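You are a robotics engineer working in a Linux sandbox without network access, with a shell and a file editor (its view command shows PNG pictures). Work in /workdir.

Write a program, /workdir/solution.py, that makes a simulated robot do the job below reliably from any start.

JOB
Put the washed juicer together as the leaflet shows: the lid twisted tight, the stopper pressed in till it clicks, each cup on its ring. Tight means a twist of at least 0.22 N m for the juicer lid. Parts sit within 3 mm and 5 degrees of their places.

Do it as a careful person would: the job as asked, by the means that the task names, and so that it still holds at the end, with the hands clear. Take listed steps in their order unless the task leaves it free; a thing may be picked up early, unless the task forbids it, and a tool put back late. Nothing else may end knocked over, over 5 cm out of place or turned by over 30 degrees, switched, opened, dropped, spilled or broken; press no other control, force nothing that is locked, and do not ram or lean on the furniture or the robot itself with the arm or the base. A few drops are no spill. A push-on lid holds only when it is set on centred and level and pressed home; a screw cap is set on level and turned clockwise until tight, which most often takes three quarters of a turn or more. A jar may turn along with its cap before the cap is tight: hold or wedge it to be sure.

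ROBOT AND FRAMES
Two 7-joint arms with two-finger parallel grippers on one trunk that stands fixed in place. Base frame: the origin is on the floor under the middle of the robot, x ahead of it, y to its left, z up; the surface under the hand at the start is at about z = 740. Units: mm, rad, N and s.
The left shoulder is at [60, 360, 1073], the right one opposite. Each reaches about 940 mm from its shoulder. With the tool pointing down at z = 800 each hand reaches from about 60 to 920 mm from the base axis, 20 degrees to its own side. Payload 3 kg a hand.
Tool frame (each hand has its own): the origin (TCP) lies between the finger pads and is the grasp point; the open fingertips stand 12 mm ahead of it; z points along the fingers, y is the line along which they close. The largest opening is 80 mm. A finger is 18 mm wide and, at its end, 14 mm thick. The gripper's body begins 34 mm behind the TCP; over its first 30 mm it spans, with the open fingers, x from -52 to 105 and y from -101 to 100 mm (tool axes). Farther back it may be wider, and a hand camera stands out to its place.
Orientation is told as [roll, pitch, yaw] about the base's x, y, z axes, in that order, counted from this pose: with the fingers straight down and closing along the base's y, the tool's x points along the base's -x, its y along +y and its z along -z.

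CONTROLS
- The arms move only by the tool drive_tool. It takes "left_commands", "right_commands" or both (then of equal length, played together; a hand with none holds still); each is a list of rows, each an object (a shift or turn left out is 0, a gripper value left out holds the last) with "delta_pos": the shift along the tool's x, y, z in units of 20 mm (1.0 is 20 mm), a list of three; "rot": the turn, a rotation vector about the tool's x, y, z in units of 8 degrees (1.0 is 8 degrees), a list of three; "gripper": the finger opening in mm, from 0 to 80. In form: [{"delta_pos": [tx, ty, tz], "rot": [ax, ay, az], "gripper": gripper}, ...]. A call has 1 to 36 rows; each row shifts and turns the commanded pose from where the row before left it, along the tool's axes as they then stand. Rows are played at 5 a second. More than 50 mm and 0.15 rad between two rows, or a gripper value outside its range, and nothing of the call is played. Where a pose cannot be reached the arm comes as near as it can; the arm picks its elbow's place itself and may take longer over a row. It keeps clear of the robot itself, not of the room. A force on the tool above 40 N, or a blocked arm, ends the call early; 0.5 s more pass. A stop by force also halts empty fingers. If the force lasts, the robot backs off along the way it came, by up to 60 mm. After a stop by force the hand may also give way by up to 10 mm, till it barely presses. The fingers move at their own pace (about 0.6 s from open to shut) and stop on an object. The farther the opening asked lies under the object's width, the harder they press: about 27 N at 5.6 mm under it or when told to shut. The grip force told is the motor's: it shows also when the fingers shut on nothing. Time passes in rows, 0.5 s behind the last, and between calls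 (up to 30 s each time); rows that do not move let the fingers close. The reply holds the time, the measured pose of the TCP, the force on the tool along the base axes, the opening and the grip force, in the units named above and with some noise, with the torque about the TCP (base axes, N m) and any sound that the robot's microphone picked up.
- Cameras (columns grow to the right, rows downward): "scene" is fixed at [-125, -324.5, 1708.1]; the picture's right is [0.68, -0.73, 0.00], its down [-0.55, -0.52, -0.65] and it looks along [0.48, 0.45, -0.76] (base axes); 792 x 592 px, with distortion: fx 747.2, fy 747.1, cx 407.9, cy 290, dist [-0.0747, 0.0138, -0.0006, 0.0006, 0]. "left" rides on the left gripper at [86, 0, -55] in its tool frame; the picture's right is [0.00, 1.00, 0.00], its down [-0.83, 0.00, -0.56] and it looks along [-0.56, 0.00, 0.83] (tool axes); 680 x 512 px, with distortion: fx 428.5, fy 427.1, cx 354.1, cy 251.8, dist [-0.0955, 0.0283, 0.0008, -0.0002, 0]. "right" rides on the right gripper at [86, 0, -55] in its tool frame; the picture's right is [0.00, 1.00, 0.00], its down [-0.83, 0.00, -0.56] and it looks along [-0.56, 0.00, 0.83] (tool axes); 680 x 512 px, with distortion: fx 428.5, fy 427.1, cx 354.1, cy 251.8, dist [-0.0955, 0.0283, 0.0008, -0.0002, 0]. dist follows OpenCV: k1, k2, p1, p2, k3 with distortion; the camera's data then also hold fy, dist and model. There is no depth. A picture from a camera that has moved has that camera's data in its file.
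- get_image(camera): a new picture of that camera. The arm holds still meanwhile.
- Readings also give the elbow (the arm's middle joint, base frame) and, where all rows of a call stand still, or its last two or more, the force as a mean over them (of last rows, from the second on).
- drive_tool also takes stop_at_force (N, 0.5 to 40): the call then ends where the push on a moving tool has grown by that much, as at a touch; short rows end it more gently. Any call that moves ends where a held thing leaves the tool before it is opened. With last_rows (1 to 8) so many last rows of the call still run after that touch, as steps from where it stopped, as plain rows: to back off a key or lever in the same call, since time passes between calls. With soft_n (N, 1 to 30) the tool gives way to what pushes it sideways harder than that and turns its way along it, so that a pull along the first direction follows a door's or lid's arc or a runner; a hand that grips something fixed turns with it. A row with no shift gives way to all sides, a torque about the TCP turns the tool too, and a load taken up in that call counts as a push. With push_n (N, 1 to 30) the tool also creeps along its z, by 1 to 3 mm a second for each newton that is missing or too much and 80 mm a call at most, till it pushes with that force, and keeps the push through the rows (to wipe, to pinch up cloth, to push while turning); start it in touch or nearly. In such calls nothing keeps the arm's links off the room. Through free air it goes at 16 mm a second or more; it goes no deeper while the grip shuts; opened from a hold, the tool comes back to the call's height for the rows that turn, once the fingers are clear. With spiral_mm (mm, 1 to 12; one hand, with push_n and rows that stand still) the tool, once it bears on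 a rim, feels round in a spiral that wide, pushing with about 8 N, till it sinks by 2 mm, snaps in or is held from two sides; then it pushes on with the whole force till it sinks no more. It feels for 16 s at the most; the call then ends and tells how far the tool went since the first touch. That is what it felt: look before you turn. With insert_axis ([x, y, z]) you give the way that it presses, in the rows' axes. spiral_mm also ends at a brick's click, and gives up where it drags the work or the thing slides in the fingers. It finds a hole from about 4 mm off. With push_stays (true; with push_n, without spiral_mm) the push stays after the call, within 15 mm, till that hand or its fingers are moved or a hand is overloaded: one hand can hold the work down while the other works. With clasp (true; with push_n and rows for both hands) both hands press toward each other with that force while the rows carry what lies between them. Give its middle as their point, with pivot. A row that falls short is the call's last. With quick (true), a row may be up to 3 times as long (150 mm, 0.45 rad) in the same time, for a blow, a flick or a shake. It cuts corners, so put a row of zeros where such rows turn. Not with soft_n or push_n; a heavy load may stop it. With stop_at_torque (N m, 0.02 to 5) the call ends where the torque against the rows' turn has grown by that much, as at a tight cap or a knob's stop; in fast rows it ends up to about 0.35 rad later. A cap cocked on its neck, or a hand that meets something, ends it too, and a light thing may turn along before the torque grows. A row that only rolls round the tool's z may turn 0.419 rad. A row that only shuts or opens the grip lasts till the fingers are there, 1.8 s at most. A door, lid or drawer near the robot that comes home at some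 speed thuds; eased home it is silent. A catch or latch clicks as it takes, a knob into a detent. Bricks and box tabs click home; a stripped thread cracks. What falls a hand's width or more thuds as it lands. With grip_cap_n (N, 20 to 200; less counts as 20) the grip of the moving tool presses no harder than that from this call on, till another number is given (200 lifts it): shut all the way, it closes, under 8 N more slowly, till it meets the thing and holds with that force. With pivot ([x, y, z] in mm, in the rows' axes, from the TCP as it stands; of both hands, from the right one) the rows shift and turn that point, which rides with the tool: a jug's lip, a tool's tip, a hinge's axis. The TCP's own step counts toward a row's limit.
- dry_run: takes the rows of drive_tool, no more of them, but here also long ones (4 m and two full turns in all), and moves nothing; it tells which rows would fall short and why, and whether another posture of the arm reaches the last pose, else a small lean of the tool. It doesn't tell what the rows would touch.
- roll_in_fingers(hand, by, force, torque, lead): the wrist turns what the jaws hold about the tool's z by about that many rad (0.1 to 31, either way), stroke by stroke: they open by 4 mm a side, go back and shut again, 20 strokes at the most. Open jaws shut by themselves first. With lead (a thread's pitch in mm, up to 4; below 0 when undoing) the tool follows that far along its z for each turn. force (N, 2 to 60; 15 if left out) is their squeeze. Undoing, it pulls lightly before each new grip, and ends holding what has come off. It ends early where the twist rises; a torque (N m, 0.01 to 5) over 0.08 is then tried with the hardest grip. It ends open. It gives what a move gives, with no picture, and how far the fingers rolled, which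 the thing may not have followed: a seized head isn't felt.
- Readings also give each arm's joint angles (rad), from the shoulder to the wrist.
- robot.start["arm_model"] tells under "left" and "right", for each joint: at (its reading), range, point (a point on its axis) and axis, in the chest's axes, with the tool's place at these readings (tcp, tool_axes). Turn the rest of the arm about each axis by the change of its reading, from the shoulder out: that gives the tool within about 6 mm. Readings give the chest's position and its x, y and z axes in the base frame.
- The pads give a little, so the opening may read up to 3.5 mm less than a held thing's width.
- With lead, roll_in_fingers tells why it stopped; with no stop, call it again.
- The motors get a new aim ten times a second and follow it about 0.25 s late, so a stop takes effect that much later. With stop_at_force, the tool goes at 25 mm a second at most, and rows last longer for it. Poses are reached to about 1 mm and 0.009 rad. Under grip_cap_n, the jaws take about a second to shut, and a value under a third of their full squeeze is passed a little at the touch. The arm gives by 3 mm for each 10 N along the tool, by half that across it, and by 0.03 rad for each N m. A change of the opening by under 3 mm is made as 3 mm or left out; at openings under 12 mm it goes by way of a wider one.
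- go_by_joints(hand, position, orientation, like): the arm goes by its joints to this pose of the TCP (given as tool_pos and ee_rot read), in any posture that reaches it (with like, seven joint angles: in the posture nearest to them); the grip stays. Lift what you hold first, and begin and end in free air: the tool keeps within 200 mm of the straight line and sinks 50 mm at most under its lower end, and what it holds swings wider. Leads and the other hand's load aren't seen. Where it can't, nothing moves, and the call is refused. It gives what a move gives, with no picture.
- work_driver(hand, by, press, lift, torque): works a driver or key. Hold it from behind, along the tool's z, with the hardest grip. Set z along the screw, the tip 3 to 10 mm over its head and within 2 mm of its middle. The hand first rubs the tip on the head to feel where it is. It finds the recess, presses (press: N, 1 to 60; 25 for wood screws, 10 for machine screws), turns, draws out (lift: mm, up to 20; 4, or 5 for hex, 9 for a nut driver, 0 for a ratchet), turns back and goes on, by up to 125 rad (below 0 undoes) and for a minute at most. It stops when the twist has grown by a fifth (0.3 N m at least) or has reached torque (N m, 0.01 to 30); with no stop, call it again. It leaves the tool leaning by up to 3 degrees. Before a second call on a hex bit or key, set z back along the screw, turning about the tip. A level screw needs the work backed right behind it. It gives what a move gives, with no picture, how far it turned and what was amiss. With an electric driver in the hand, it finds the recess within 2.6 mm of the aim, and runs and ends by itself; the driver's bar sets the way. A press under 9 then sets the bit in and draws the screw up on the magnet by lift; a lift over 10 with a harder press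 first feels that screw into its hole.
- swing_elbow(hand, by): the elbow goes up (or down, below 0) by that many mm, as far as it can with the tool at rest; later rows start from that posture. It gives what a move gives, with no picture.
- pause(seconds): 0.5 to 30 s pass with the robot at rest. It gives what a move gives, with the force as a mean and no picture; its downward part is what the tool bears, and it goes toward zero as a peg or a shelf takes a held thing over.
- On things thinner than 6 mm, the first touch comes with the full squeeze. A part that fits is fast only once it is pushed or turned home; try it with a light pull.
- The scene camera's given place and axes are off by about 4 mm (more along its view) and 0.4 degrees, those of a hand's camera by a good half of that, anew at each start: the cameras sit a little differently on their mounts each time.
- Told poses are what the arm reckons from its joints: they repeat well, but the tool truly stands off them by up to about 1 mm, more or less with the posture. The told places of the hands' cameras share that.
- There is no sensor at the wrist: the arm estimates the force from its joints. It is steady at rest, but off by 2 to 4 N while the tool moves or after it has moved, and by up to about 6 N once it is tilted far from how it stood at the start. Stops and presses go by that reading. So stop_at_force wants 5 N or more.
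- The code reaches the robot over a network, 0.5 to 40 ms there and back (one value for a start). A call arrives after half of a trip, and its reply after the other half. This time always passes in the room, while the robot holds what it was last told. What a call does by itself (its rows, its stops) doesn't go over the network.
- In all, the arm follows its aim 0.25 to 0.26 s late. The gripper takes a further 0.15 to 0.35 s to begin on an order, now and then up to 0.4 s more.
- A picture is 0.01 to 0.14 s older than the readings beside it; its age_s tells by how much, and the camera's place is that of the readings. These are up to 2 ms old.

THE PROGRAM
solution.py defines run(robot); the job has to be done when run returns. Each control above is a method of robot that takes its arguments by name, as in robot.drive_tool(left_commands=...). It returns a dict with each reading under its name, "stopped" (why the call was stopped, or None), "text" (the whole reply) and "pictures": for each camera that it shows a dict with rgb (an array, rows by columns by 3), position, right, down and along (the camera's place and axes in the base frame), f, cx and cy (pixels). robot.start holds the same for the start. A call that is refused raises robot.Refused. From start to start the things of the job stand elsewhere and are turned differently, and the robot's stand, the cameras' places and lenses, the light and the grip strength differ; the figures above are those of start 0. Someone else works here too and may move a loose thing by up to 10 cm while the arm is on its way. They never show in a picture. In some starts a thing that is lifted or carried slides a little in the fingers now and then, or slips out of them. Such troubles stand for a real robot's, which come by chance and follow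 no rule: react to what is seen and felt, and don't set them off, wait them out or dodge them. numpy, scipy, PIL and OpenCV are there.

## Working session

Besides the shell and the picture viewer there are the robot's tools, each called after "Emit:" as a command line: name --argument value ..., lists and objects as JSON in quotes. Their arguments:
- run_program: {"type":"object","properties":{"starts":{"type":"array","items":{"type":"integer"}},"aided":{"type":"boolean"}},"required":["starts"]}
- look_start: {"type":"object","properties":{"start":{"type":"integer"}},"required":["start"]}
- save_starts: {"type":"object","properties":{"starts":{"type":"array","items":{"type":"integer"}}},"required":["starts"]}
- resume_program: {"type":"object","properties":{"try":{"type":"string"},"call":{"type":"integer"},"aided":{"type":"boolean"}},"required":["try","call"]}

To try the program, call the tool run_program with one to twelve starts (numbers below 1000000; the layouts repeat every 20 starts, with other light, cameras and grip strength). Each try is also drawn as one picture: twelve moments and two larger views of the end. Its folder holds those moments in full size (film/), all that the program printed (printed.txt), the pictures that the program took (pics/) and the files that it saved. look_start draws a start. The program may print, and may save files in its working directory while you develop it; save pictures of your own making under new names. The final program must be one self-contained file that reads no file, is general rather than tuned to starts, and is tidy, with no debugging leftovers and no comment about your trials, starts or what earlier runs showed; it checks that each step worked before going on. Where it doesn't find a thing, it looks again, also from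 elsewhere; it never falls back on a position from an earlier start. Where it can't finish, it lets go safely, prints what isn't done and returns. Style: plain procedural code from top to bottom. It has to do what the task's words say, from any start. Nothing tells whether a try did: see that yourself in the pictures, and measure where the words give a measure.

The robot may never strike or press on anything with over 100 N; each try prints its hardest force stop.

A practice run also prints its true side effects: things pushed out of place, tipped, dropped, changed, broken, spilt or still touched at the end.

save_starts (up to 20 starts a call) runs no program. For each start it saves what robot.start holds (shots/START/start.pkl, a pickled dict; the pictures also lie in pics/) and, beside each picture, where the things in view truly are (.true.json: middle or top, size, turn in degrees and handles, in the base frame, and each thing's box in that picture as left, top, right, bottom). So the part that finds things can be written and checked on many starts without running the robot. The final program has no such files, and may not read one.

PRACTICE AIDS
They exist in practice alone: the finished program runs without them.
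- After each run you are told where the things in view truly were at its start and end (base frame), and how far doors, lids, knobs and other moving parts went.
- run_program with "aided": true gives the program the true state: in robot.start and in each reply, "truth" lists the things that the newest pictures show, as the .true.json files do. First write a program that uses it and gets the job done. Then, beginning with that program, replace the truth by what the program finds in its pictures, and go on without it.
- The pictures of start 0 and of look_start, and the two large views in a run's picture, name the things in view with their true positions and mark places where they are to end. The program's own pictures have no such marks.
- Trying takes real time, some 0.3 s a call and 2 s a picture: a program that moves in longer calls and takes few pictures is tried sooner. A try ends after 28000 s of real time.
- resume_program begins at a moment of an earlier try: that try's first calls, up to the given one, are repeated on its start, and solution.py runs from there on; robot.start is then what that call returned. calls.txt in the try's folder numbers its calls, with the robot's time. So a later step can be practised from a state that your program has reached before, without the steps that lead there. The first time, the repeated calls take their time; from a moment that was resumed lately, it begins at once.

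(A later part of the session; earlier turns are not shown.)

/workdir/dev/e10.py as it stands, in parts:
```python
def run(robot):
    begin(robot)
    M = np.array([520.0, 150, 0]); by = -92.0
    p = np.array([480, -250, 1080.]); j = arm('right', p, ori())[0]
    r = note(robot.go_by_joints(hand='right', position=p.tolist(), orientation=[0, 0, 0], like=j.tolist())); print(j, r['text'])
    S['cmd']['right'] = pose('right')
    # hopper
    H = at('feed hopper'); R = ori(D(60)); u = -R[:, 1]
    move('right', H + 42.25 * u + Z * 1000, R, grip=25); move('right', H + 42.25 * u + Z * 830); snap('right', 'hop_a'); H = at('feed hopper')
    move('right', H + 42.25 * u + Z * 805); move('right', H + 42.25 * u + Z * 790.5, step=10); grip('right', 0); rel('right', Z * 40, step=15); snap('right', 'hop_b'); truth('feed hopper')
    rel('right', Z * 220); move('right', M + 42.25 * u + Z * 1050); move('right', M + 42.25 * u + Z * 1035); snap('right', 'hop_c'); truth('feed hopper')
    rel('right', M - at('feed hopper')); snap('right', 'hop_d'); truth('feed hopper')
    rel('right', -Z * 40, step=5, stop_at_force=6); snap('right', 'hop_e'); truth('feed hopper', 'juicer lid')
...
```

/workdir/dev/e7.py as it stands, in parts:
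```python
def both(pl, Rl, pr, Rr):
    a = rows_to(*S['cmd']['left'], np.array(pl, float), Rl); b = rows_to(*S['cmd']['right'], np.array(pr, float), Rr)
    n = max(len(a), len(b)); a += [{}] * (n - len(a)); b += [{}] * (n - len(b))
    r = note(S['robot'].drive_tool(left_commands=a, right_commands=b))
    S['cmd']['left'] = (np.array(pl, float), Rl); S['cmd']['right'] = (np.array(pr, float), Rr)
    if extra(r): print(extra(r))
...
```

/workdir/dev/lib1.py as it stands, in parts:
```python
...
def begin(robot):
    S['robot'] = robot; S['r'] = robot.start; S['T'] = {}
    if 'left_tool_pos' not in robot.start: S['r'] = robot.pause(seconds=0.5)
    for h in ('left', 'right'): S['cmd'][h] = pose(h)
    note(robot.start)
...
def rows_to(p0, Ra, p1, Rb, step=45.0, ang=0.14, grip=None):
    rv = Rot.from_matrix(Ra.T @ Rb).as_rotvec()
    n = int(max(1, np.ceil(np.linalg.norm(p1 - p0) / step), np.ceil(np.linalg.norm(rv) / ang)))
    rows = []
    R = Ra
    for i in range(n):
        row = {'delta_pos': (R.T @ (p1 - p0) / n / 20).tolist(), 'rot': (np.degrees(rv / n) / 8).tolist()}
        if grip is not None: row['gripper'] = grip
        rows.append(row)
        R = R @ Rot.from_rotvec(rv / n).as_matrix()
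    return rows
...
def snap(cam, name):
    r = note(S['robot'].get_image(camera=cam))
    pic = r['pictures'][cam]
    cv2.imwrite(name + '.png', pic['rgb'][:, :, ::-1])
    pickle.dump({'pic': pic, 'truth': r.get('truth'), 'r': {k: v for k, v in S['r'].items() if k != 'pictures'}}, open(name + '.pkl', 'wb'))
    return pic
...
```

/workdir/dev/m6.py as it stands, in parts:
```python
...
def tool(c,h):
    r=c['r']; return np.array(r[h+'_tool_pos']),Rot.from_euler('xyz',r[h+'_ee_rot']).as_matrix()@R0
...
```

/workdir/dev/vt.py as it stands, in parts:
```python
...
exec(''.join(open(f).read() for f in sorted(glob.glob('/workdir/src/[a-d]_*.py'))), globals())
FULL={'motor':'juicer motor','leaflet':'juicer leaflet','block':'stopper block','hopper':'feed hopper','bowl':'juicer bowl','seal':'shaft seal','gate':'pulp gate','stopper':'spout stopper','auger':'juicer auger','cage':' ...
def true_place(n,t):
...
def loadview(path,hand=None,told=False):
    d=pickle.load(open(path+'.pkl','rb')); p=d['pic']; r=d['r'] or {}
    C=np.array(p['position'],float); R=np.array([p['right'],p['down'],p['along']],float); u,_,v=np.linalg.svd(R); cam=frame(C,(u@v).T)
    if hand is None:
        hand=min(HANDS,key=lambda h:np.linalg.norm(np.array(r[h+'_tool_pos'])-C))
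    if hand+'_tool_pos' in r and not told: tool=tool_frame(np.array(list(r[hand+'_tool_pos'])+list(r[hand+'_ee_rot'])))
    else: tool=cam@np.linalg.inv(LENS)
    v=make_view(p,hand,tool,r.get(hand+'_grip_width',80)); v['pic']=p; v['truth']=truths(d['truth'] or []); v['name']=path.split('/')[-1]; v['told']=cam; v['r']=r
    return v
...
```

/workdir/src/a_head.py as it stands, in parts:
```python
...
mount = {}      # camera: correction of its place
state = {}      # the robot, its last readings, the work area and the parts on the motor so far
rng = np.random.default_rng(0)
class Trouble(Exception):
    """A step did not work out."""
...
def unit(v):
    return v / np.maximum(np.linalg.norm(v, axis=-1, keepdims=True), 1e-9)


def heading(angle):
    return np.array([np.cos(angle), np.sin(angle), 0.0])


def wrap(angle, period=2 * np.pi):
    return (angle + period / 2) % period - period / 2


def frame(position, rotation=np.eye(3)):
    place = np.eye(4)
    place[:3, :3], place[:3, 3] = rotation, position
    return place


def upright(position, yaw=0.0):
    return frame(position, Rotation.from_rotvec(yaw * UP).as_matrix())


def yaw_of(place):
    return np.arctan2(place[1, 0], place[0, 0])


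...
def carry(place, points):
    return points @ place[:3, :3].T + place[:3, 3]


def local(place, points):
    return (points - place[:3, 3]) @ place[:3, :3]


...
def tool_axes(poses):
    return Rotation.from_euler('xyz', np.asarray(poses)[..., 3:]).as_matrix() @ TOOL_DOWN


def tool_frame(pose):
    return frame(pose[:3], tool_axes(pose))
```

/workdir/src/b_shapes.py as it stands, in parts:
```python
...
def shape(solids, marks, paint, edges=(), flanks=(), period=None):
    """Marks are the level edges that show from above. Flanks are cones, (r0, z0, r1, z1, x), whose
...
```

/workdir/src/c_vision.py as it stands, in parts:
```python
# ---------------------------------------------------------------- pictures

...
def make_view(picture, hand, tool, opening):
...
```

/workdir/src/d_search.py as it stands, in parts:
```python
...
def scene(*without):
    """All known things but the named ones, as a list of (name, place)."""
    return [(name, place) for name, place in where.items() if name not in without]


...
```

```bash
cd /workdir/src && cat > e_arms.py <<'E'
# ---------------------------------------------------------------- arms

SIDE = {'left': 1, 'right': -1}
OTHER = {'left': 'right', 'right': 'left'}
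JOINT_LOW = np.array([-2.7, -1.6, -1.0, 0.2, -2.7, 0.25, -3.5])
JOINT_HIGH = np.array([2.7, 1.6, 1.0, 2.95, 2.7, 3.0, 1.93])


def posture(hand, poses):
    """Joint angles, wrist and elbow for poses of a hand, with the elbow up, and the arm's stretch."""
    side, axes = SIDE[hand], tool_axes(poses.reshape(-1, 6)).reshape(*poses.shape[:-1], 3, 3)
    shoulder, z = np.array([60, 360 * side, 1073.0]), axes[..., 2]
    upper, fore = np.hypot(316, 82.5), np.hypot(384, 82.5)

    def angle(a, b, about):
        return np.arctan2((np.cross(a, b) * about).sum(-1), (a * b).sum(-1))

    def swung(by):
        return np.sin(by)[..., None] * out + np.cos(by)[..., None] * UP

    flange = poses[..., :3] - 207 * z
    along = unit((flange - shoulder) * [1, 1, 0]) - 0.5 * UP
    for _ in range(8):
        offset = unit(along - (along * z).sum(-1, keepdims=True) * z)
        wrist = flange - 88 * offset
        stretch, out = np.linalg.norm(wrist - shoulder, axis=-1), unit((wrist - shoulder) * [1, 1, 0])
        dip = np.arccos((wrist - shoulder)[..., 2] / stretch)
        rise = dip - np.arccos(np.clip((upper ** 2 + stretch ** 2 - fore ** 2) / (2 * upper * stretch), -1, 1))
        fall = dip + np.arccos(np.clip((fore ** 2 + stretch ** 2 - upper ** 2) / (2 * fore * stretch), -1, 1))
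        fall += np.arctan2(82.5, 384)
        along = swung(fall)
    lean = rise - np.arctan2(82.5, 316)
    joints = np.stack([-side * np.arctan2(out[..., 1], out[..., 0]), lean, 0 * lean, fall - lean,
                       -side * angle(np.cross(UP, out), unit(np.cross(along, z)), along),
                       np.arccos(np.clip((along * z).sum(-1), -1, 1)),
                       wrap(np.pi / 4 - side * angle(offset, -axes[..., 0], z)) - np.pi / 4], -1)
    return joints, wrist, shoulder + upper * swung(rise), stretch


def strain(hand, poses):
    """A cost for poses that are near the end of the arm's range; infinite beyond it."""
    joints, _, _, stretch = posture(hand, poses)
    room = np.minimum(joints - JOINT_LOW, JOINT_HIGH - joints).min(-1)
    cost = 0.03 * np.maximum(stretch - 640, 0) ** 2 + 600 * np.maximum(0.35 - room, 0) ** 2
    return np.where((room > 0) & (stretch > 260) & (stretch < 710), cost, np.inf)


def unwound(hand, poses):
    """The same poses with the yaw counted within the range of the wrist."""
    poses = np.array(poses, float)
    middle = np.arctan2(poses[..., 1] - 360 * SIDE[hand], poses[..., 0] - 60) - SIDE[hand] * np.pi / 4
    poses[..., 5] = middle + wrap(poses[..., 5] - middle)
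    return poses


def moved(pose, offset):
    return pose + np.append(offset, [0, 0, 0])


def pose_from(hand, tool):
    return unwound(hand, [*tool[:3, 3], *Rotation.from_matrix(tool[:3, :3] @ TOOL_DOWN).as_euler('xyz')])


def act(control, **arguments):
    reply = getattr(state['robot'], control)(**arguments)
    if 'left_tool_pos' in reply:
        state['readings'] = reply
    return reply


def reading(hand, name):
    return state['readings'][hand + '_' + name]


def pose_of(hand):
    return unwound(hand, [*reading(hand, 'tool_pos'), *reading(hand, 'ee_rot')])


def between(a, b, step, turn):
    count = int(max(np.linalg.norm((b - a)[:3]) / step, np.linalg.norm((b - a)[3:]) / turn)) + 1
    return np.linspace(a, b, count + 1)


def rows_through(hand, poses, step=40.0, turn=0.13):
    """Rows that lead from where the hand is through the poses, with a halt at each corner."""
    rows, last = [], pose_of(hand)
    for pose in poses:
        way = between(last, pose, step, turn)
        axes = tool_axes(way)
        rows += [{}] if rows else []
        for i in range(len(way) - 1):
            rows.append({'delta_pos': ((way[i + 1] - way[i])[:3] @ axes[i] / 20).tolist(),
                         'rot': (Rotation.from_matrix(axes[i].T @ axes[i + 1]).as_rotvec() / (8 * DEG)).tolist()})
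        last = pose
    return rows


def move(hand, *poses, step=40.0, turn=0.13, **options):
    """Moves through the poses in straight lines; gives the last reply."""
    rows = rows_through(hand, poses, step, turn)
    for first in range(0, len(rows), 36):
        reply = act('drive_tool', **{hand + '_commands': rows[first:first + 36]}, **options)
        if reply['stopped'] or 'out of reach' in reply['text']:
            break
    return reply


def feel(hand, pose, step=2.5, force=6.0):
    """Moves slowly toward a pose till something is touched; gives the way that is left."""
    for limit in (force, force + 2):
        before = pose_of(hand)
        if not move(hand, pose, step=step, stop_at_force=limit)['stopped']:
            break
        if np.linalg.norm((pose - pose_of(hand))[:3]) < 6 or np.linalg.norm((before - pose_of(hand))[:3]) < 1:
            break
    return np.linalg.norm((pose - pose_of(hand))[:3])


def set_grip(hand, opening):
    if abs(reading(hand, 'grip_width') - opening) > 1:
        act('drive_tool', **{hand + '_commands': [{'gripper': float(opening)}]})


def look(hand):
    picture = act('get_image', camera=hand)['pictures'][hand]
    return make_view(picture, hand, tool_frame(pose_of(hand)), reading(hand, 'grip_width'))


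# ---------------------------------------------------------------- keeping clear

def balls(hand, poses, opening, load=None):
    """Centres and radii of balls that enclose the hand, its forearm and its load, a (name, place in the tool)."""
    parts = [(x, side * (opening / 2 + y), z, r) for x in (-3, 3) for side in (1, -1)
             for z, y, r in ((5, 7, 7), (-2, 7, 7), (-9, 8, 8), (-17, 11, 10), (-26, 14, 12))]
    parts += [(x, y, -46, 12) for x in (-10, 10) for y in np.linspace(-91, 91, 13)]
    parts += [(0, y, -78, 33) for y in np.linspace(-73, 73, 5)]
    parts += [(-38, 0, -60, 20), (88, 0, -64, 23), (55, 0, -82, 14), (0, -60, -127, 36),
              (0, 0, -135, 50), (0, 0, -175, 54), (0, 0, -207, 64)]
    if load:
        skin = SHAPES[load[0]]['skin']
        parts += [(*point, 2) for point in carry(load[1], skin[::len(skin) // 90 + 1])]
    parts = np.array(parts, float)
    _, wrist, elbow, _ = posture(hand, poses)
    arm = wrist[:, None] + np.linspace(0, 1, 6)[:, None] * (elbow - wrist)[:, None]
    centres = poses[:, None, :3] + np.einsum('pij,bj->pbi', tool_axes(poses), parts[:, :3])
    return np.concatenate([centres, arm], 1), np.append(parts[:, 3], [64] * 6)


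def clearance(hand, poses, opening, things, load=None):
    """For each pose: the room to the table, the other arm and each thing, and how far the hand
    sticks out of the area in which the things were found, beyond which there may be walls."""
    centres, radii = balls(hand, poses, opening, load)
    theirs, their_radii = balls(OTHER[hand], pose_of(OTHER[hand])[None], 80)
    mine, large = radii > 15, their_radii > 15
    apart = np.linalg.norm(centres[:, mine, None] - theirs[0, large], axis=-1) - radii[mine, None] - their_radii[large]
    room = [(centres[..., 2] - radii).min(1) - TABLE, apart.min((1, 2)) - 10]
    for name, place in things:
        points = local(place, centres)
        gaps = np.linalg.norm(points - SHAPES[name]['middle'], axis=-1) - SHAPES[name]['reach']
        near = gaps < radii + 30
        gaps[near] = gap(name, points[near])
        room.append((gaps - radii).min(1))
    left, right, back = state['area']
    beyond = np.maximum.reduce([centres[..., 1] - left, right - centres[..., 1], centres[..., 0] - back]) + radii
    return np.stack(room, 1), np.maximum(beyond.max(1), 0)


def routes(hand, goal):
    """Clear ways to a pose, each up, across and down, the best first."""
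    start, opening, load = pose_of(hand), reading(hand, 'grip_width'), held.get(hand)
    ends, stuck_out = clearance(hand, np.array([start, goal]), opening, scene(), load)
    hubs = [(start + goal)[:2] / 2, [400, 200 * SIDE[hand]], [0.5 * min(start[0], goal[0]) + 180, (start + goal)[1] / 2]]
    choices = []
    for z in np.arange(max(start[2], goal[2]), 1230, 25):
        a, b = moved(start, (z - start[2]) * UP), moved(goal, (z - goal[2]) * UP)
        for way in [[a, b]] + [[a, np.append(hub, a[2:]), np.append(hub, b[2:]), b] for hub in hubs]:
            length = sum(np.linalg.norm((q - p)[:3]) for p, q in zip(way, way[1:]))
            choices.append((length + 2.5 * z + 40 * len(way), way))
    for _, way in sorted(choices, key=lambda choice: choice[0]):
        legs = [between(start, way[0], 15, 1), np.vstack([between(p, q, 15, 0.12) for p, q in zip(way, way[1:])]),
                between(way[-1], goal, 15, 1)]
        poses = np.vstack(legs)
        if not np.isfinite(strain(hand, poses[len(legs[0]):])).all() or abs(np.diff(posture(hand, poses)[0], axis=0)).max() > 0.6:
            continue
        room, beyond = clearance(hand, poses, opening, scene(), load)
        needed = np.repeat([np.minimum(ends[0], 2) - 1.5, 0 * ends[0] + 12, np.minimum(ends[1], 2) - 1.5], list(map(len, legs)), 0)
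        if (room >= needed).all() and beyond.max() < stuck_out.max() + 8:
            corners = [start, *way, goal]
            yield [q for p, q in zip(corners, corners[1:]) if abs(q - p).max() > 1e-6] or [goal]


def in_reach(hand, poses):
    rows = [row for row in rows_through(hand, poses, 150, 0.5) if row]
    return 'fall short' not in state['robot'].dry_run(**{hand + '_commands': rows[:36]})['text']


def travel(hand, goal):
    """Takes a hand to a pose by a clear way."""
    goal = unwound(hand, goal)
    for _, way in zip(range(6), routes(hand, goal)):
        if in_reach(hand, way):
            reply = move(hand, *way)
            check_hold(hand)
            if reply['stopped'] or np.linalg.norm((pose_of(hand) - goal)[:3]) > 12:
                raise Trouble('the %s hand was stopped on its way' % hand)
            return
    raise Trouble('no clear way for the %s hand' % hand)


def park(hand):
    """Takes a hand out of the way, and sets its elbow upright if that has wandered."""
    pose = np.array([330, 360 * SIDE[hand], 1150, 0, 0, 0.0])
    if abs(pose_of(hand) - pose).max() > 5:
        travel(hand, pose)
    if abs(reading(hand, 'joint angles')[2]) > 0.35 and hand not in held:
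        act('go_by_joints', hand=hand, position=pose[:3].tolist(), orientation=[0, 0, 0], like=posture(hand, pose)[0].tolist())


E
cat > f_plan.py <<'E'
# ---------------------------------------------------------------- choosing hands and grips

def grip(z, width, wide, loose, out=0.0, shut=0.0, pitches=(0,), spare=()):
    """How a part is held: the TCP is z over its foot and, on a wall, out from its axis. The fingers come
    wide apart, are told to shut, then read width, and let go by opening to loose. Spare pitches serve
    only to move the part on the table."""
    return dict(z=z, width=width, wide=wide, loose=loose, out=out, shut=shut, pitches=pitches, spare=spare)


GRIPS = {
    'bowl': grip(40, 3.2, 28, 14, out=48.25),
    'seal': grip(18, 33.5, 54, 42, shut=32.5, spare=(15,)),
    'cage': grip(60.5, 4, 24, 14, out=43.4),
    'strainer': grip(68.5, 3.2, 24, 14, out=37.8),
    'auger': grip(72, 21.5, 45, 40, spare=(20,)),
    'lid': grip(81, 49, 72, 70, spare=(20,)),
    'gate': grip(35, 25.5, 48, 40, pitches=(-15,), spare=(0, 15, 30, -30)),
    'stopper': grip(25, 20.5, 44, 38, pitches=(-15,), spare=(0, 15, 30)),
    'hopper': grip(50.5, 3.5, 25, 16, out=42.25),
    'pusher': grip(82, 27, 50, 42, spare=(20,)),
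    'pulp cup': grip(63, 58, 80, 76, pitches=(55,), spare=(0, 25)),
    'juice cup': grip(63, 58, 80, 76, pitches=(55,), spare=(0, 25)),
}

# In the order of the leaflet: the part that carries it, its x and z there, and the height from which it is let down.
SEATS = {
    'bowl': ('motor', 0, 95, 42),
    'seal': ('bowl', 0, 0.3, 50),
    'cage': ('bowl', 0, 4, 58),
    'strainer': ('bowl', 0, 4, 66),
    'auger': ('motor', 0, 108, 66),
    'lid': ('bowl', 0, 40, 58),
    'gate': ('bowl', 82.5, 13, 30),
    'stopper': ('bowl', -90, 18, 26),
    'hopper': ('lid', 0, 83, 26),
    'pusher': ('lid', 0, 52.5, 88),
    'pulp cup': ('motor', 100, 6.3, 4),
    'juice cup': ('motor', -100, 6.3, 4),
}


def seat(name):
    base, x, z, _ = SEATS[name]
    return (where[base] if base in state['built'] else seat(base)) @ frame([x, 0, z])


def scene_at(name):
    """The other things as they will stand when it is the turn of this part."""
    earlier = list(SEATS)[:list(SEATS).index(name)]
    return [(other, seat(other) if other in earlier and other not in state['built'] else place) for other, place in scene(name)]


def way_to_take(pose):
    """The pose from which the hand looks at a part, and the one in which it grips it."""
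    return [moved(pose, -75 * tool_axes(pose)[:, 2]), pose]


def way_to_put(name, pose, on_seat):
    """The poses by which a part comes to its place. Cups slide in from the side, under the outlets."""
    lift = SEATS[name][3] if on_seat else 25
    above = moved(pose, lift * UP)
    return [moved(above, -55 * heading(pose[5])), above, pose] if lift < 10 else [above, pose]


def options(hand, name, place, things, purpose, spare=False):
    """For each way to hold a part: the cost and the best pose of the hand to 'take' it from a place,
    'leave' it there on the table or 'seat' it there."""
    hold, period = GRIPS[name], SHAPES[name]['period']
    turns = (0, 180) if period == np.pi else range(0, 360, 15)
    keys, poses, ways = [], [], []
    for pitch in hold['pitches'] + (hold['spare'] if spare else ()):
        for side in (1, -1) if hold['out'] else (0,):
            for turn in turns:
                pose = np.array([*place[:3, 3] + hold['z'] * UP, 0, pitch * DEG, yaw_of(place) + turn * DEG])
                pose = unwound(hand, moved(pose, side * hold['out'] * tool_axes(pose)[:, 1]))
                way = way_to_take(pose) if purpose == 'take' else way_to_put(name, pose, purpose == 'seat')
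                keys.append((hand, pitch, side, turn if period == 2 * np.pi else 0))
                poses.append(pose)
                ways.append(np.vstack([np.linspace(way[0], way[-2], 3), np.linspace(way[-2], pose, 5)[1:], moved(way[0], 50 * UP)]))
    poses, ways = np.array(poses), np.array(ways)
    opening = hold['wide'] if purpose == 'take' else hold['loose']
    room, beyond = clearance(hand, ways.reshape(-1, 6), opening, things + [(name, place)])
    room, beyond = room.reshape(*ways.shape[:2], -1).min(1), beyond.reshape(ways.shape[:2]).max(1)
    costs = strain(hand, ways).max(1) + (np.maximum(16 - room, 0) ** 2).sum(1) + 4 * beyond
    costs[(room[:, :-1].min(1) < (0.3 if purpose == 'seat' else 2.5)) | (room[:, -1] < 0.3)] = np.inf
    if purpose == 'seat':
        x = SEATS[name][1]
        best_yaw = yaw_of(place) + (np.pi if x > 0 else 0 if x < 0 else np.pi / 2)
        costs += 60 * wrap(poses[:, 5] - best_yaw, 2 * np.pi if x else np.pi) ** 2
    costs += 4 * wrap(poses[:, 5]) ** 2
    found = {}
    for key, cost, pose in zip(keys, costs, poses):
        if cost < found.get(key, (np.inf,))[0] and (key, name, purpose) not in state['failed']:
            found[key] = (cost, pose)
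    return found


def both_hands(name, place, things, purpose, spare=False):
    return {key: value for hand in HANDS for key, value in options(hand, name, place, things, purpose, spare).items()}


def best_pair(takes, puts):
    """The cheapest hold that serves both to take and to put, or None."""
    shared = [key for key in takes if key in puts]
    return min(shared, key=lambda key: takes[key][0] + puts[key][0]) if shared else None


def free_spots(name):
    """Places on the table, among the places where the things were found, the roomiest first."""
    hull = state['table']
    (x0, y0), (x1, y1) = hull.min(0), hull.max(0)
    spots = np.array([(x, y, TABLE) for x in np.arange(x0, x1, 25) for y in np.arange(y0, y1, 25)
                      if cv2.pointPolygonTest(hull, (float(x), float(y)), False) > 0])
    room = np.min([gap(other, local(place, spots + 3 * UP)) for other, place in scene(name)], 0) - SHAPES[name]['radius']
    rank = np.minimum(room, 70) - 0.03 * np.linalg.norm(spots[:, :2] - [450, 0], axis=1)
    return [upright(spots[k]) for k in np.argsort(-rank) if room[k] > 20]


def plan_relay(name):
    """A hold, its poses and a spot on the table from which the part can go on to its seat."""
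    later = scene_at(name)
    takes, seats = both_hands(name, where[name], scene(name), 'take', True), both_hands(name, seat(name), later, 'seat')
    plans = []
    for spot in free_spots(name)[:150] if takes and seats else []:
        for yaw in np.arange(0, SHAPES[name]['period'] or 1, np.pi / 2):
            place = spot @ upright([0, 0, 0], yaw)
            again = both_hands(name, place, later, 'take')
            second = best_pair(again, seats)
            leaves = both_hands(name, place, scene(name), 'leave', True) if second else {}
            key = best_pair(takes, leaves)
            if key:
                plans.append((takes[key][0] + leaves[key][0] + again[second][0] + seats[second][0], key, takes[key][1], leaves[key][1], place))
        if len(plans) > 5:
            break
    return min(plans, key=lambda plan: plan[0])[1:] if plans else None


E
cd ../dev; cat > t7.py <<'E'
import vt
from vt import *
exec(''.join(open(f).read() for f in sorted(glob.glob('/workdir/src/[e-f]_*.py'))), vars(vt))
from vt import *
def setup(s):
    m,w=pickle.load(open('/workdir/data/%d/cal.pkl'%s,'rb')); where.clear(); where.update(w); held.clear()
    state.update(built=['motor'],failed=set(),readings={})
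    for h in HANDS: sethand(h,[330,360*SIDE[h],1150,0,0,0],80)
    skin=np.vstack([carry(P,SHAPES[n]['skin']) for n,P in scene()])
    state['area']=(max(skin[:,1].max()+25,470),min(skin[:,1].min()-25,-470),skin[:,0].max()+25)
    state['table']=cv2.convexHull(np.array([P[:2,3] for n,P in scene()],np.float32))[:,0]
def sethand(h,p,w): state['readings'].update({h+'_tool_pos':list(p[:3]),h+'_ee_rot':list(p[3:]),h+'_grip_width':w})
def go(h,goal,w):
    state['readings'][h+'_grip_width']=w
    way=next(routes(h,unwound(h,goal)),None); sethand(h,goal,w)
    return '!NOWAY' if way is None else '%d/%d'%(max(p[2] for p in way),len(way))
def carryit(name,key,a,b,onseat):
    h=key[0]; o=OTHER[h]; r=[]
    if abs(pose_of(o)[2]-1150)>1: r.append(go(o,np.array([330,360*SIDE[o],1150,0,0,0.]),40))
    r.append(go(h,way_to_take(a)[0],GRIPS[name]['wide'])); held[h]=(name,np.linalg.inv(tool_frame(a))@where.pop(name)); sethand(h,moved(a,30*UP),0)
    way=way_to_put(name,b,onseat); r.append(go(h,way[0],GRIPS[name]['width'])); del held[h]; sethand(h,moved(way[0],30*UP),40)
    return r
for s in map(int,sys.argv[1:]):
    setup(s); t=time.time(); out=[]
    def relay(name,tag):
        p=plan_relay(name)
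        if not p: out.append('%s!NORELAY %s'%(tag,name)); return
        key,a,b,place=p; r=carryit(name,key,a,b,False); where[name]=place
        out.append('%s %s %s%d->%s%s'%(tag,name,key[0][0],key[1],place[:2,3].round().astype(int).tolist(),r if '!NOWAY' in r else ''))
    for name in SEATS:
        if not both_hands(name,where[name],scene_at(name),'take',True): relay(name,'EARLY')
    for name in SEATS:
        for k in range(2):
            save=dict(state['readings'])
            for h in HANDS: sethand(h,[330,360*SIDE[h],1150,0,0,0],80)
            takes,seats=both_hands(name,where[name],scene(name),'take'),both_hands(name,seat(name),scene(name),'seat'); key=best_pair(takes,seats)
            if key or k: state['readings']=save; break
            relay(name,'RELAY')
        if not key: out.append('!FAIL %s %d %d'%(name,len(takes),len(seats)))
        else:
            r=carryit(name,key,takes[key][1],seats[key][1],True)
            out.append('%s:%s%d,%d'%(name[:3],key[0][0],takes[key][0],seats[key][0])+(str(r) if '!NOWAY' in r else ''))
        where[name]=seat(name); state['built'].append(name)
    print(s,' '.join(out),'%.0fs'%(time.time()-t),flush=True)
E
export OMP_NUM_THREADS=1 OPENBLAS_NUM_THREADS=1; timeout 500 python t7.py $(seq 20 29) > /tmp/o1 2>&1 & timeout 500 python t7.py $(seq 30 39) > /tmp/o2 2>&1; wait; cat /tmp/o1 /tmp/o2
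```

```text
20 EARLY!NORELAY cage bow:l12,126 RELAY!NORELAY seal !FAIL seal 1 0 RELAY!NORELAY cage !FAIL cage 0 4 str:l88,297 aug:r107,189 lid:l20,30 RELAY gate l30->[502, -75] gat:r69,149 sto:l72,115['1150/2', '!NOWAY', '!NOWAY'] hop:r29,98 pus:l31,189 RELAY!NORELAY pulp cup !FAIL pulp cup 2 0 RELAY!NORELAY juice cup !FAIL juice cup 1 0 6s
21 bow:l11,126 RELAY!NORELAY seal !FAIL seal 1 0 cag:r40,240['!NOWAY', '!NOWAY'] str:l100,297 aug:r108,189 lid:r20,30 gat:r174,156['!NOWAY', '963/5'] sto:l39,113['1150/2', '!NOWAY', '!NOWAY'] hop:r84,98 pus:r54,190 RELAY!NORELAY pulp cup !FAIL pulp cup 2 0 RELAY!NORELAY juice cup !FAIL juice cup 1 0 6s
22 EARLY!NORELAY gate bow:l16,125 RELAY!NORELAY seal !FAIL seal 1 0 cag:r40,240 str:l61,297 aug:l98,189 lid:r20,66 RELAY!NORELAY gate !FAIL gate 0 1 sto:l38,111 hop:r35,106 pus:r58,312 RELAY!NORELAY pulp cup !FAIL pulp cup 2 0 RELAY!NORELAY juice cup !FAIL juice cup 1 0 4s
23 bow:l28,125 RELAY!NORELAY seal !FAIL seal 1 0 cag:r40,240['!NOWAY', '!NOWAY'] str:l96,297 aug:r159,189 lid:l21,30['1150/2', '!NOWAY', '1039/3'] gat:r76,152 sto:l58,119 hop:r32,98 pus:l45,189['1150/2', '!NOWAY', '!NOWAY'] RELAY!NORELAY pulp cup !FAIL pulp cup 2 0 RELAY!NORELAY juice cup !FAIL juice cup 1 0 4s
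24 bow:l15,125 RELAY!NORELAY seal !FAIL seal 0 0 cag:r40,240 str:l85,297 aug:l96,189 lid:r28,30 RELAY gate r15->[418, 210] gat:r35,148['847/2', '!NOWAY'] sto:l99,114['1150/2', '!NOWAY', '1029/3'] hop:r35,98 pus:l23,189['1150/2', '!NOWAY', '!NOWAY'] RELAY!NORELAY pulp cup !FAIL pulp cup 2 0 RELAY!NORELAY juice cup !FAIL juice cup 1 0 4s
25 EARLY!NORELAY gate bow:l11,125 RELAY!NORELAY seal !FAIL seal 1 0 cag:l56,240 str:l73,297 aug:l117,189 lid:r20,30 RELAY!NORELAY gate !FAIL gate 0 1 sto:l71,111 hop:r36,98 pus:l35,199['1150/2', '!NOWAY', '!NOWAY'] RELAY!NORELAY pulp cup !FAIL pulp cup 2 0 RELAY!NORELAY juice cup !FAIL juice cup 2 0 3s
26 EARLY!NORELAY strainer EARLY gate r15->[440, 228] bow:l34,125['!NOWAY', '1150/2', '942/3'] RELAY!NORELAY seal !FAIL seal 1 0 cag:r41,240['!NOWAY', '982/3'] RELAY!NORELAY strainer !FAIL strainer 0 4 aug:l97,189 lid:r27,30 gat:r31,151['!NOWAY', '!NOWAY'] sto:l58,119 hop:r106,98 RELAY pusher l20->[365, -147]['!NOWAY', '852/2'] pus:l24,189['897/2', '!NOWAY'] RELAY!NORELAY pulp cup !FAIL pulp cup 2 0 RELAY!NORELAY juice cup !FAIL juice cup 1 0 6s
27 EARLY!NORELAY auger bow:l25,125 RELAY!NORELAY seal !FAIL seal 1 0 cag:r43,240['!NOWAY', '982/3'] str:l103,297 RELAY!NORELAY auger !FAIL auger 0 2 lid:r35,30 RELAY gate r0->[346, 184] gat:r46,157 RELAY stopper r15->[346, -66]['!NOWAY', '995/3'] sto:l56,119 hop:r38,98 pus:r81,189 RELAY!NORELAY pulp cup !FAIL pulp cup 2 0 RELAY!NORELAY juice cup !FAIL juice cup 1 0 6s
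28 bow:l16,125 RELAY!NORELAY seal !FAIL seal 1 0 cag:l68,240 str:l106,297 aug:l97,189 lid:r20,110 gat:r69,146 sto:l70,111 hop:r31,124 pus:l23,189 RELAY!NORELAY pulp cup !FAIL pulp cup 2 0 RELAY!NORELAY juice cup !FAIL juice cup 1 0 3s
29 bow:l26,170 RELAY!NORELAY seal !FAIL seal 2 0 cag:l58,241 str:l68,303 aug:l96,189 lid:r20,176 gat:r41,154 sto:l50,108 hop:r72,176['1150/2', '!NOWAY', '1034/2'] pus:l45,222['1150/2', '!NOWAY', '1122/3'] RELAY!NORELAY pulp cup !FAIL pulp cup 1 0 RELAY!NORELAY juice cup !FAIL juice cup 1 0 3s
30 EARLY!NORELAY strainer EARLY!NORELAY gate bow:l36,125 RELAY!NORELAY seal !FAIL seal 0 0 cag:r40,240['!NOWAY', '!NOWAY'] RELAY!NORELAY strainer !FAIL strainer 0 4 aug:l107,189 lid:r53,30 RELAY!NORELAY gate !FAIL gate 0 1 sto:l65,119 hop:l29,98['!NOWAY', '!NOWAY'] pus:r68,189 RELAY!NORELAY pulp cup !FAIL pulp cup 2 0 RELAY!NORELAY juice cup !FAIL juice cup 1 0 7s
31 EARLY!NORELAY strainer bow:l38,125 RELAY!NORELAY seal !FAIL seal 1 0 cag:r40,240['!NOWAY', '!NOWAY'] RELAY!NORELAY strainer !FAIL strainer 0 4 aug:l96,189['!NOWAY', '!NOWAY'] lid:r21,30 RELAY gate l0->[520, 272] gat:r66,147['1150/2', '!NOWAY', '1038/3'] sto:l98,113 hop:r29,98 pus:l23,189 RELAY!NORELAY pulp cup !FAIL pulp cup 2 0 RELAY!NORELAY juice cup !FAIL juice cup 1 0 8s
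32 EARLY!NORELAY bowl RELAY!NORELAY bowl !FAIL bowl 0 45 RELAY!NORELAY seal !FAIL seal 2 0 cag:l61,240 str:l46,316 aug:l190,202 RELAY lid r0->[567, 174]['!NOWAY', '876/5'] lid:l28,54 gat:r60,180 sto:l135,111['!NOWAY', '!NOWAY', '1029/3'] RELAY hopper r0->[567, 199] hop:l46,107 pus:l23,290 RELAY!NORELAY pulp cup !FAIL pulp cup 1 0 RELAY!NORELAY juice cup !FAIL juice cup 1 0 10s
33 EARLY!NORELAY strainer bow:l15,125 RELAY!NORELAY seal !FAIL seal 1 0 cag:r40,240 RELAY!NORELAY strainer !FAIL strainer 0 4 aug:r113,189 lid:r46,30 gat:r57,153['!NOWAY', '!NOWAY'] RELAY stopper r30->[330, 92]['!NOWAY', '1020/3'] sto:l67,119 hop:r83,98 pus:r26,189 RELAY!NORELAY pulp cup !FAIL pulp cup 2 0 RELAY!NORELAY juice cup !FAIL juice cup 2 0 8s
34 bow:l12,125 RELAY!NORELAY seal !FAIL seal 2 0 cag:r40,240['!NOWAY', '982/3'] str:l88,297 aug:l96,189 lid:r24,30 RELAY gate r0->[444, 158] gat:r47,145 sto:l58,111 hop:r29,98 pus:l225,189['1150/2', '!NOWAY', '!NOWAY'] RELAY!NORELAY pulp cup !FAIL pulp cup 1 0 RELAY!NORELAY juice cup !FAIL juice cup 1 0 5s
35 bow:l34,147 RELAY!NORELAY seal !FAIL seal 2 0 cag:r107,240['!NOWAY', '!NOWAY'] str:l99,297 aug:l96,189['!NOWAY', '!NOWAY'] lid:l20,30 RELAY gate r30->[491, -184] gat:r69,154 sto:l70,119 hop:r48,98 pus:l33,189 RELAY!NORELAY pulp cup !FAIL pulp cup 2 0 RELAY!NORELAY juice cup !FAIL juice cup 1 0 7s
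36 bow:l17,125 RELAY!NORELAY seal !FAIL seal 2 0 cag:r40,240 str:l35,297 aug:l96,189 lid:r21,30 gat:r59,145 sto:r68,208 hop:r45,98 pus:l25,189['1150/2', '!NOWAY', '1122/3'] RELAY!NORELAY pulp cup !FAIL pulp cup 2 0 RELAY!NORELAY juice cup !FAIL juice cup 2 0 3s
37 bow:l12,155 RELAY!NORELAY seal !FAIL seal 0 0 cag:r41,241 str:r34,297 aug:l96,189 lid:r31,30 RELAY gate r15->[462, -131] gat:l55,144 sto:r38,113['1150/2', '!NOWAY', '!NOWAY'] hop:r74,98 pus:r42,189 RELAY!NORELAY pulp cup !FAIL pulp cup 2 0 RELAY!NORELAY juice cup !FAIL juice cup 1 0 4s
38 bow:l22,126 RELAY!NORELAY seal !FAIL seal 2 0 cag:r40,241['!NOWAY', '!NOWAY'] str:r34,297 aug:r125,189 lid:r22,30 gat:r58,148 sto:l93,118 hop:r29,98 pus:r96,189 RELAY!NORELAY pulp cup !FAIL pulp cup 2 0 RELAY!NORELAY juice cup !FAIL juice cup 1 0 4s
39 EARLY!NORELAY strainer bow:l13,146 RELAY!NORELAY seal !FAIL seal 0 0 cag:r40,240['!NOWAY', '982/3'] RELAY!NORELAY strainer !FAIL strainer 0 4 RELAY auger l20->[367, -183]['!NOWAY', '842/2'] aug:l96,189['887/2', '!NOWAY'] lid:l22,30 RELAY gate l0->[467, -183]['!NOWAY', '805/2'] gat:r69,147 sto:l49,118 hop:r31,98 pus:l34,189 RELAY!NORELAY pulp cup !FAIL pulp cup 2 0 RELAY!NORELAY juice cup !FAIL juice cup 1 0 5s
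```

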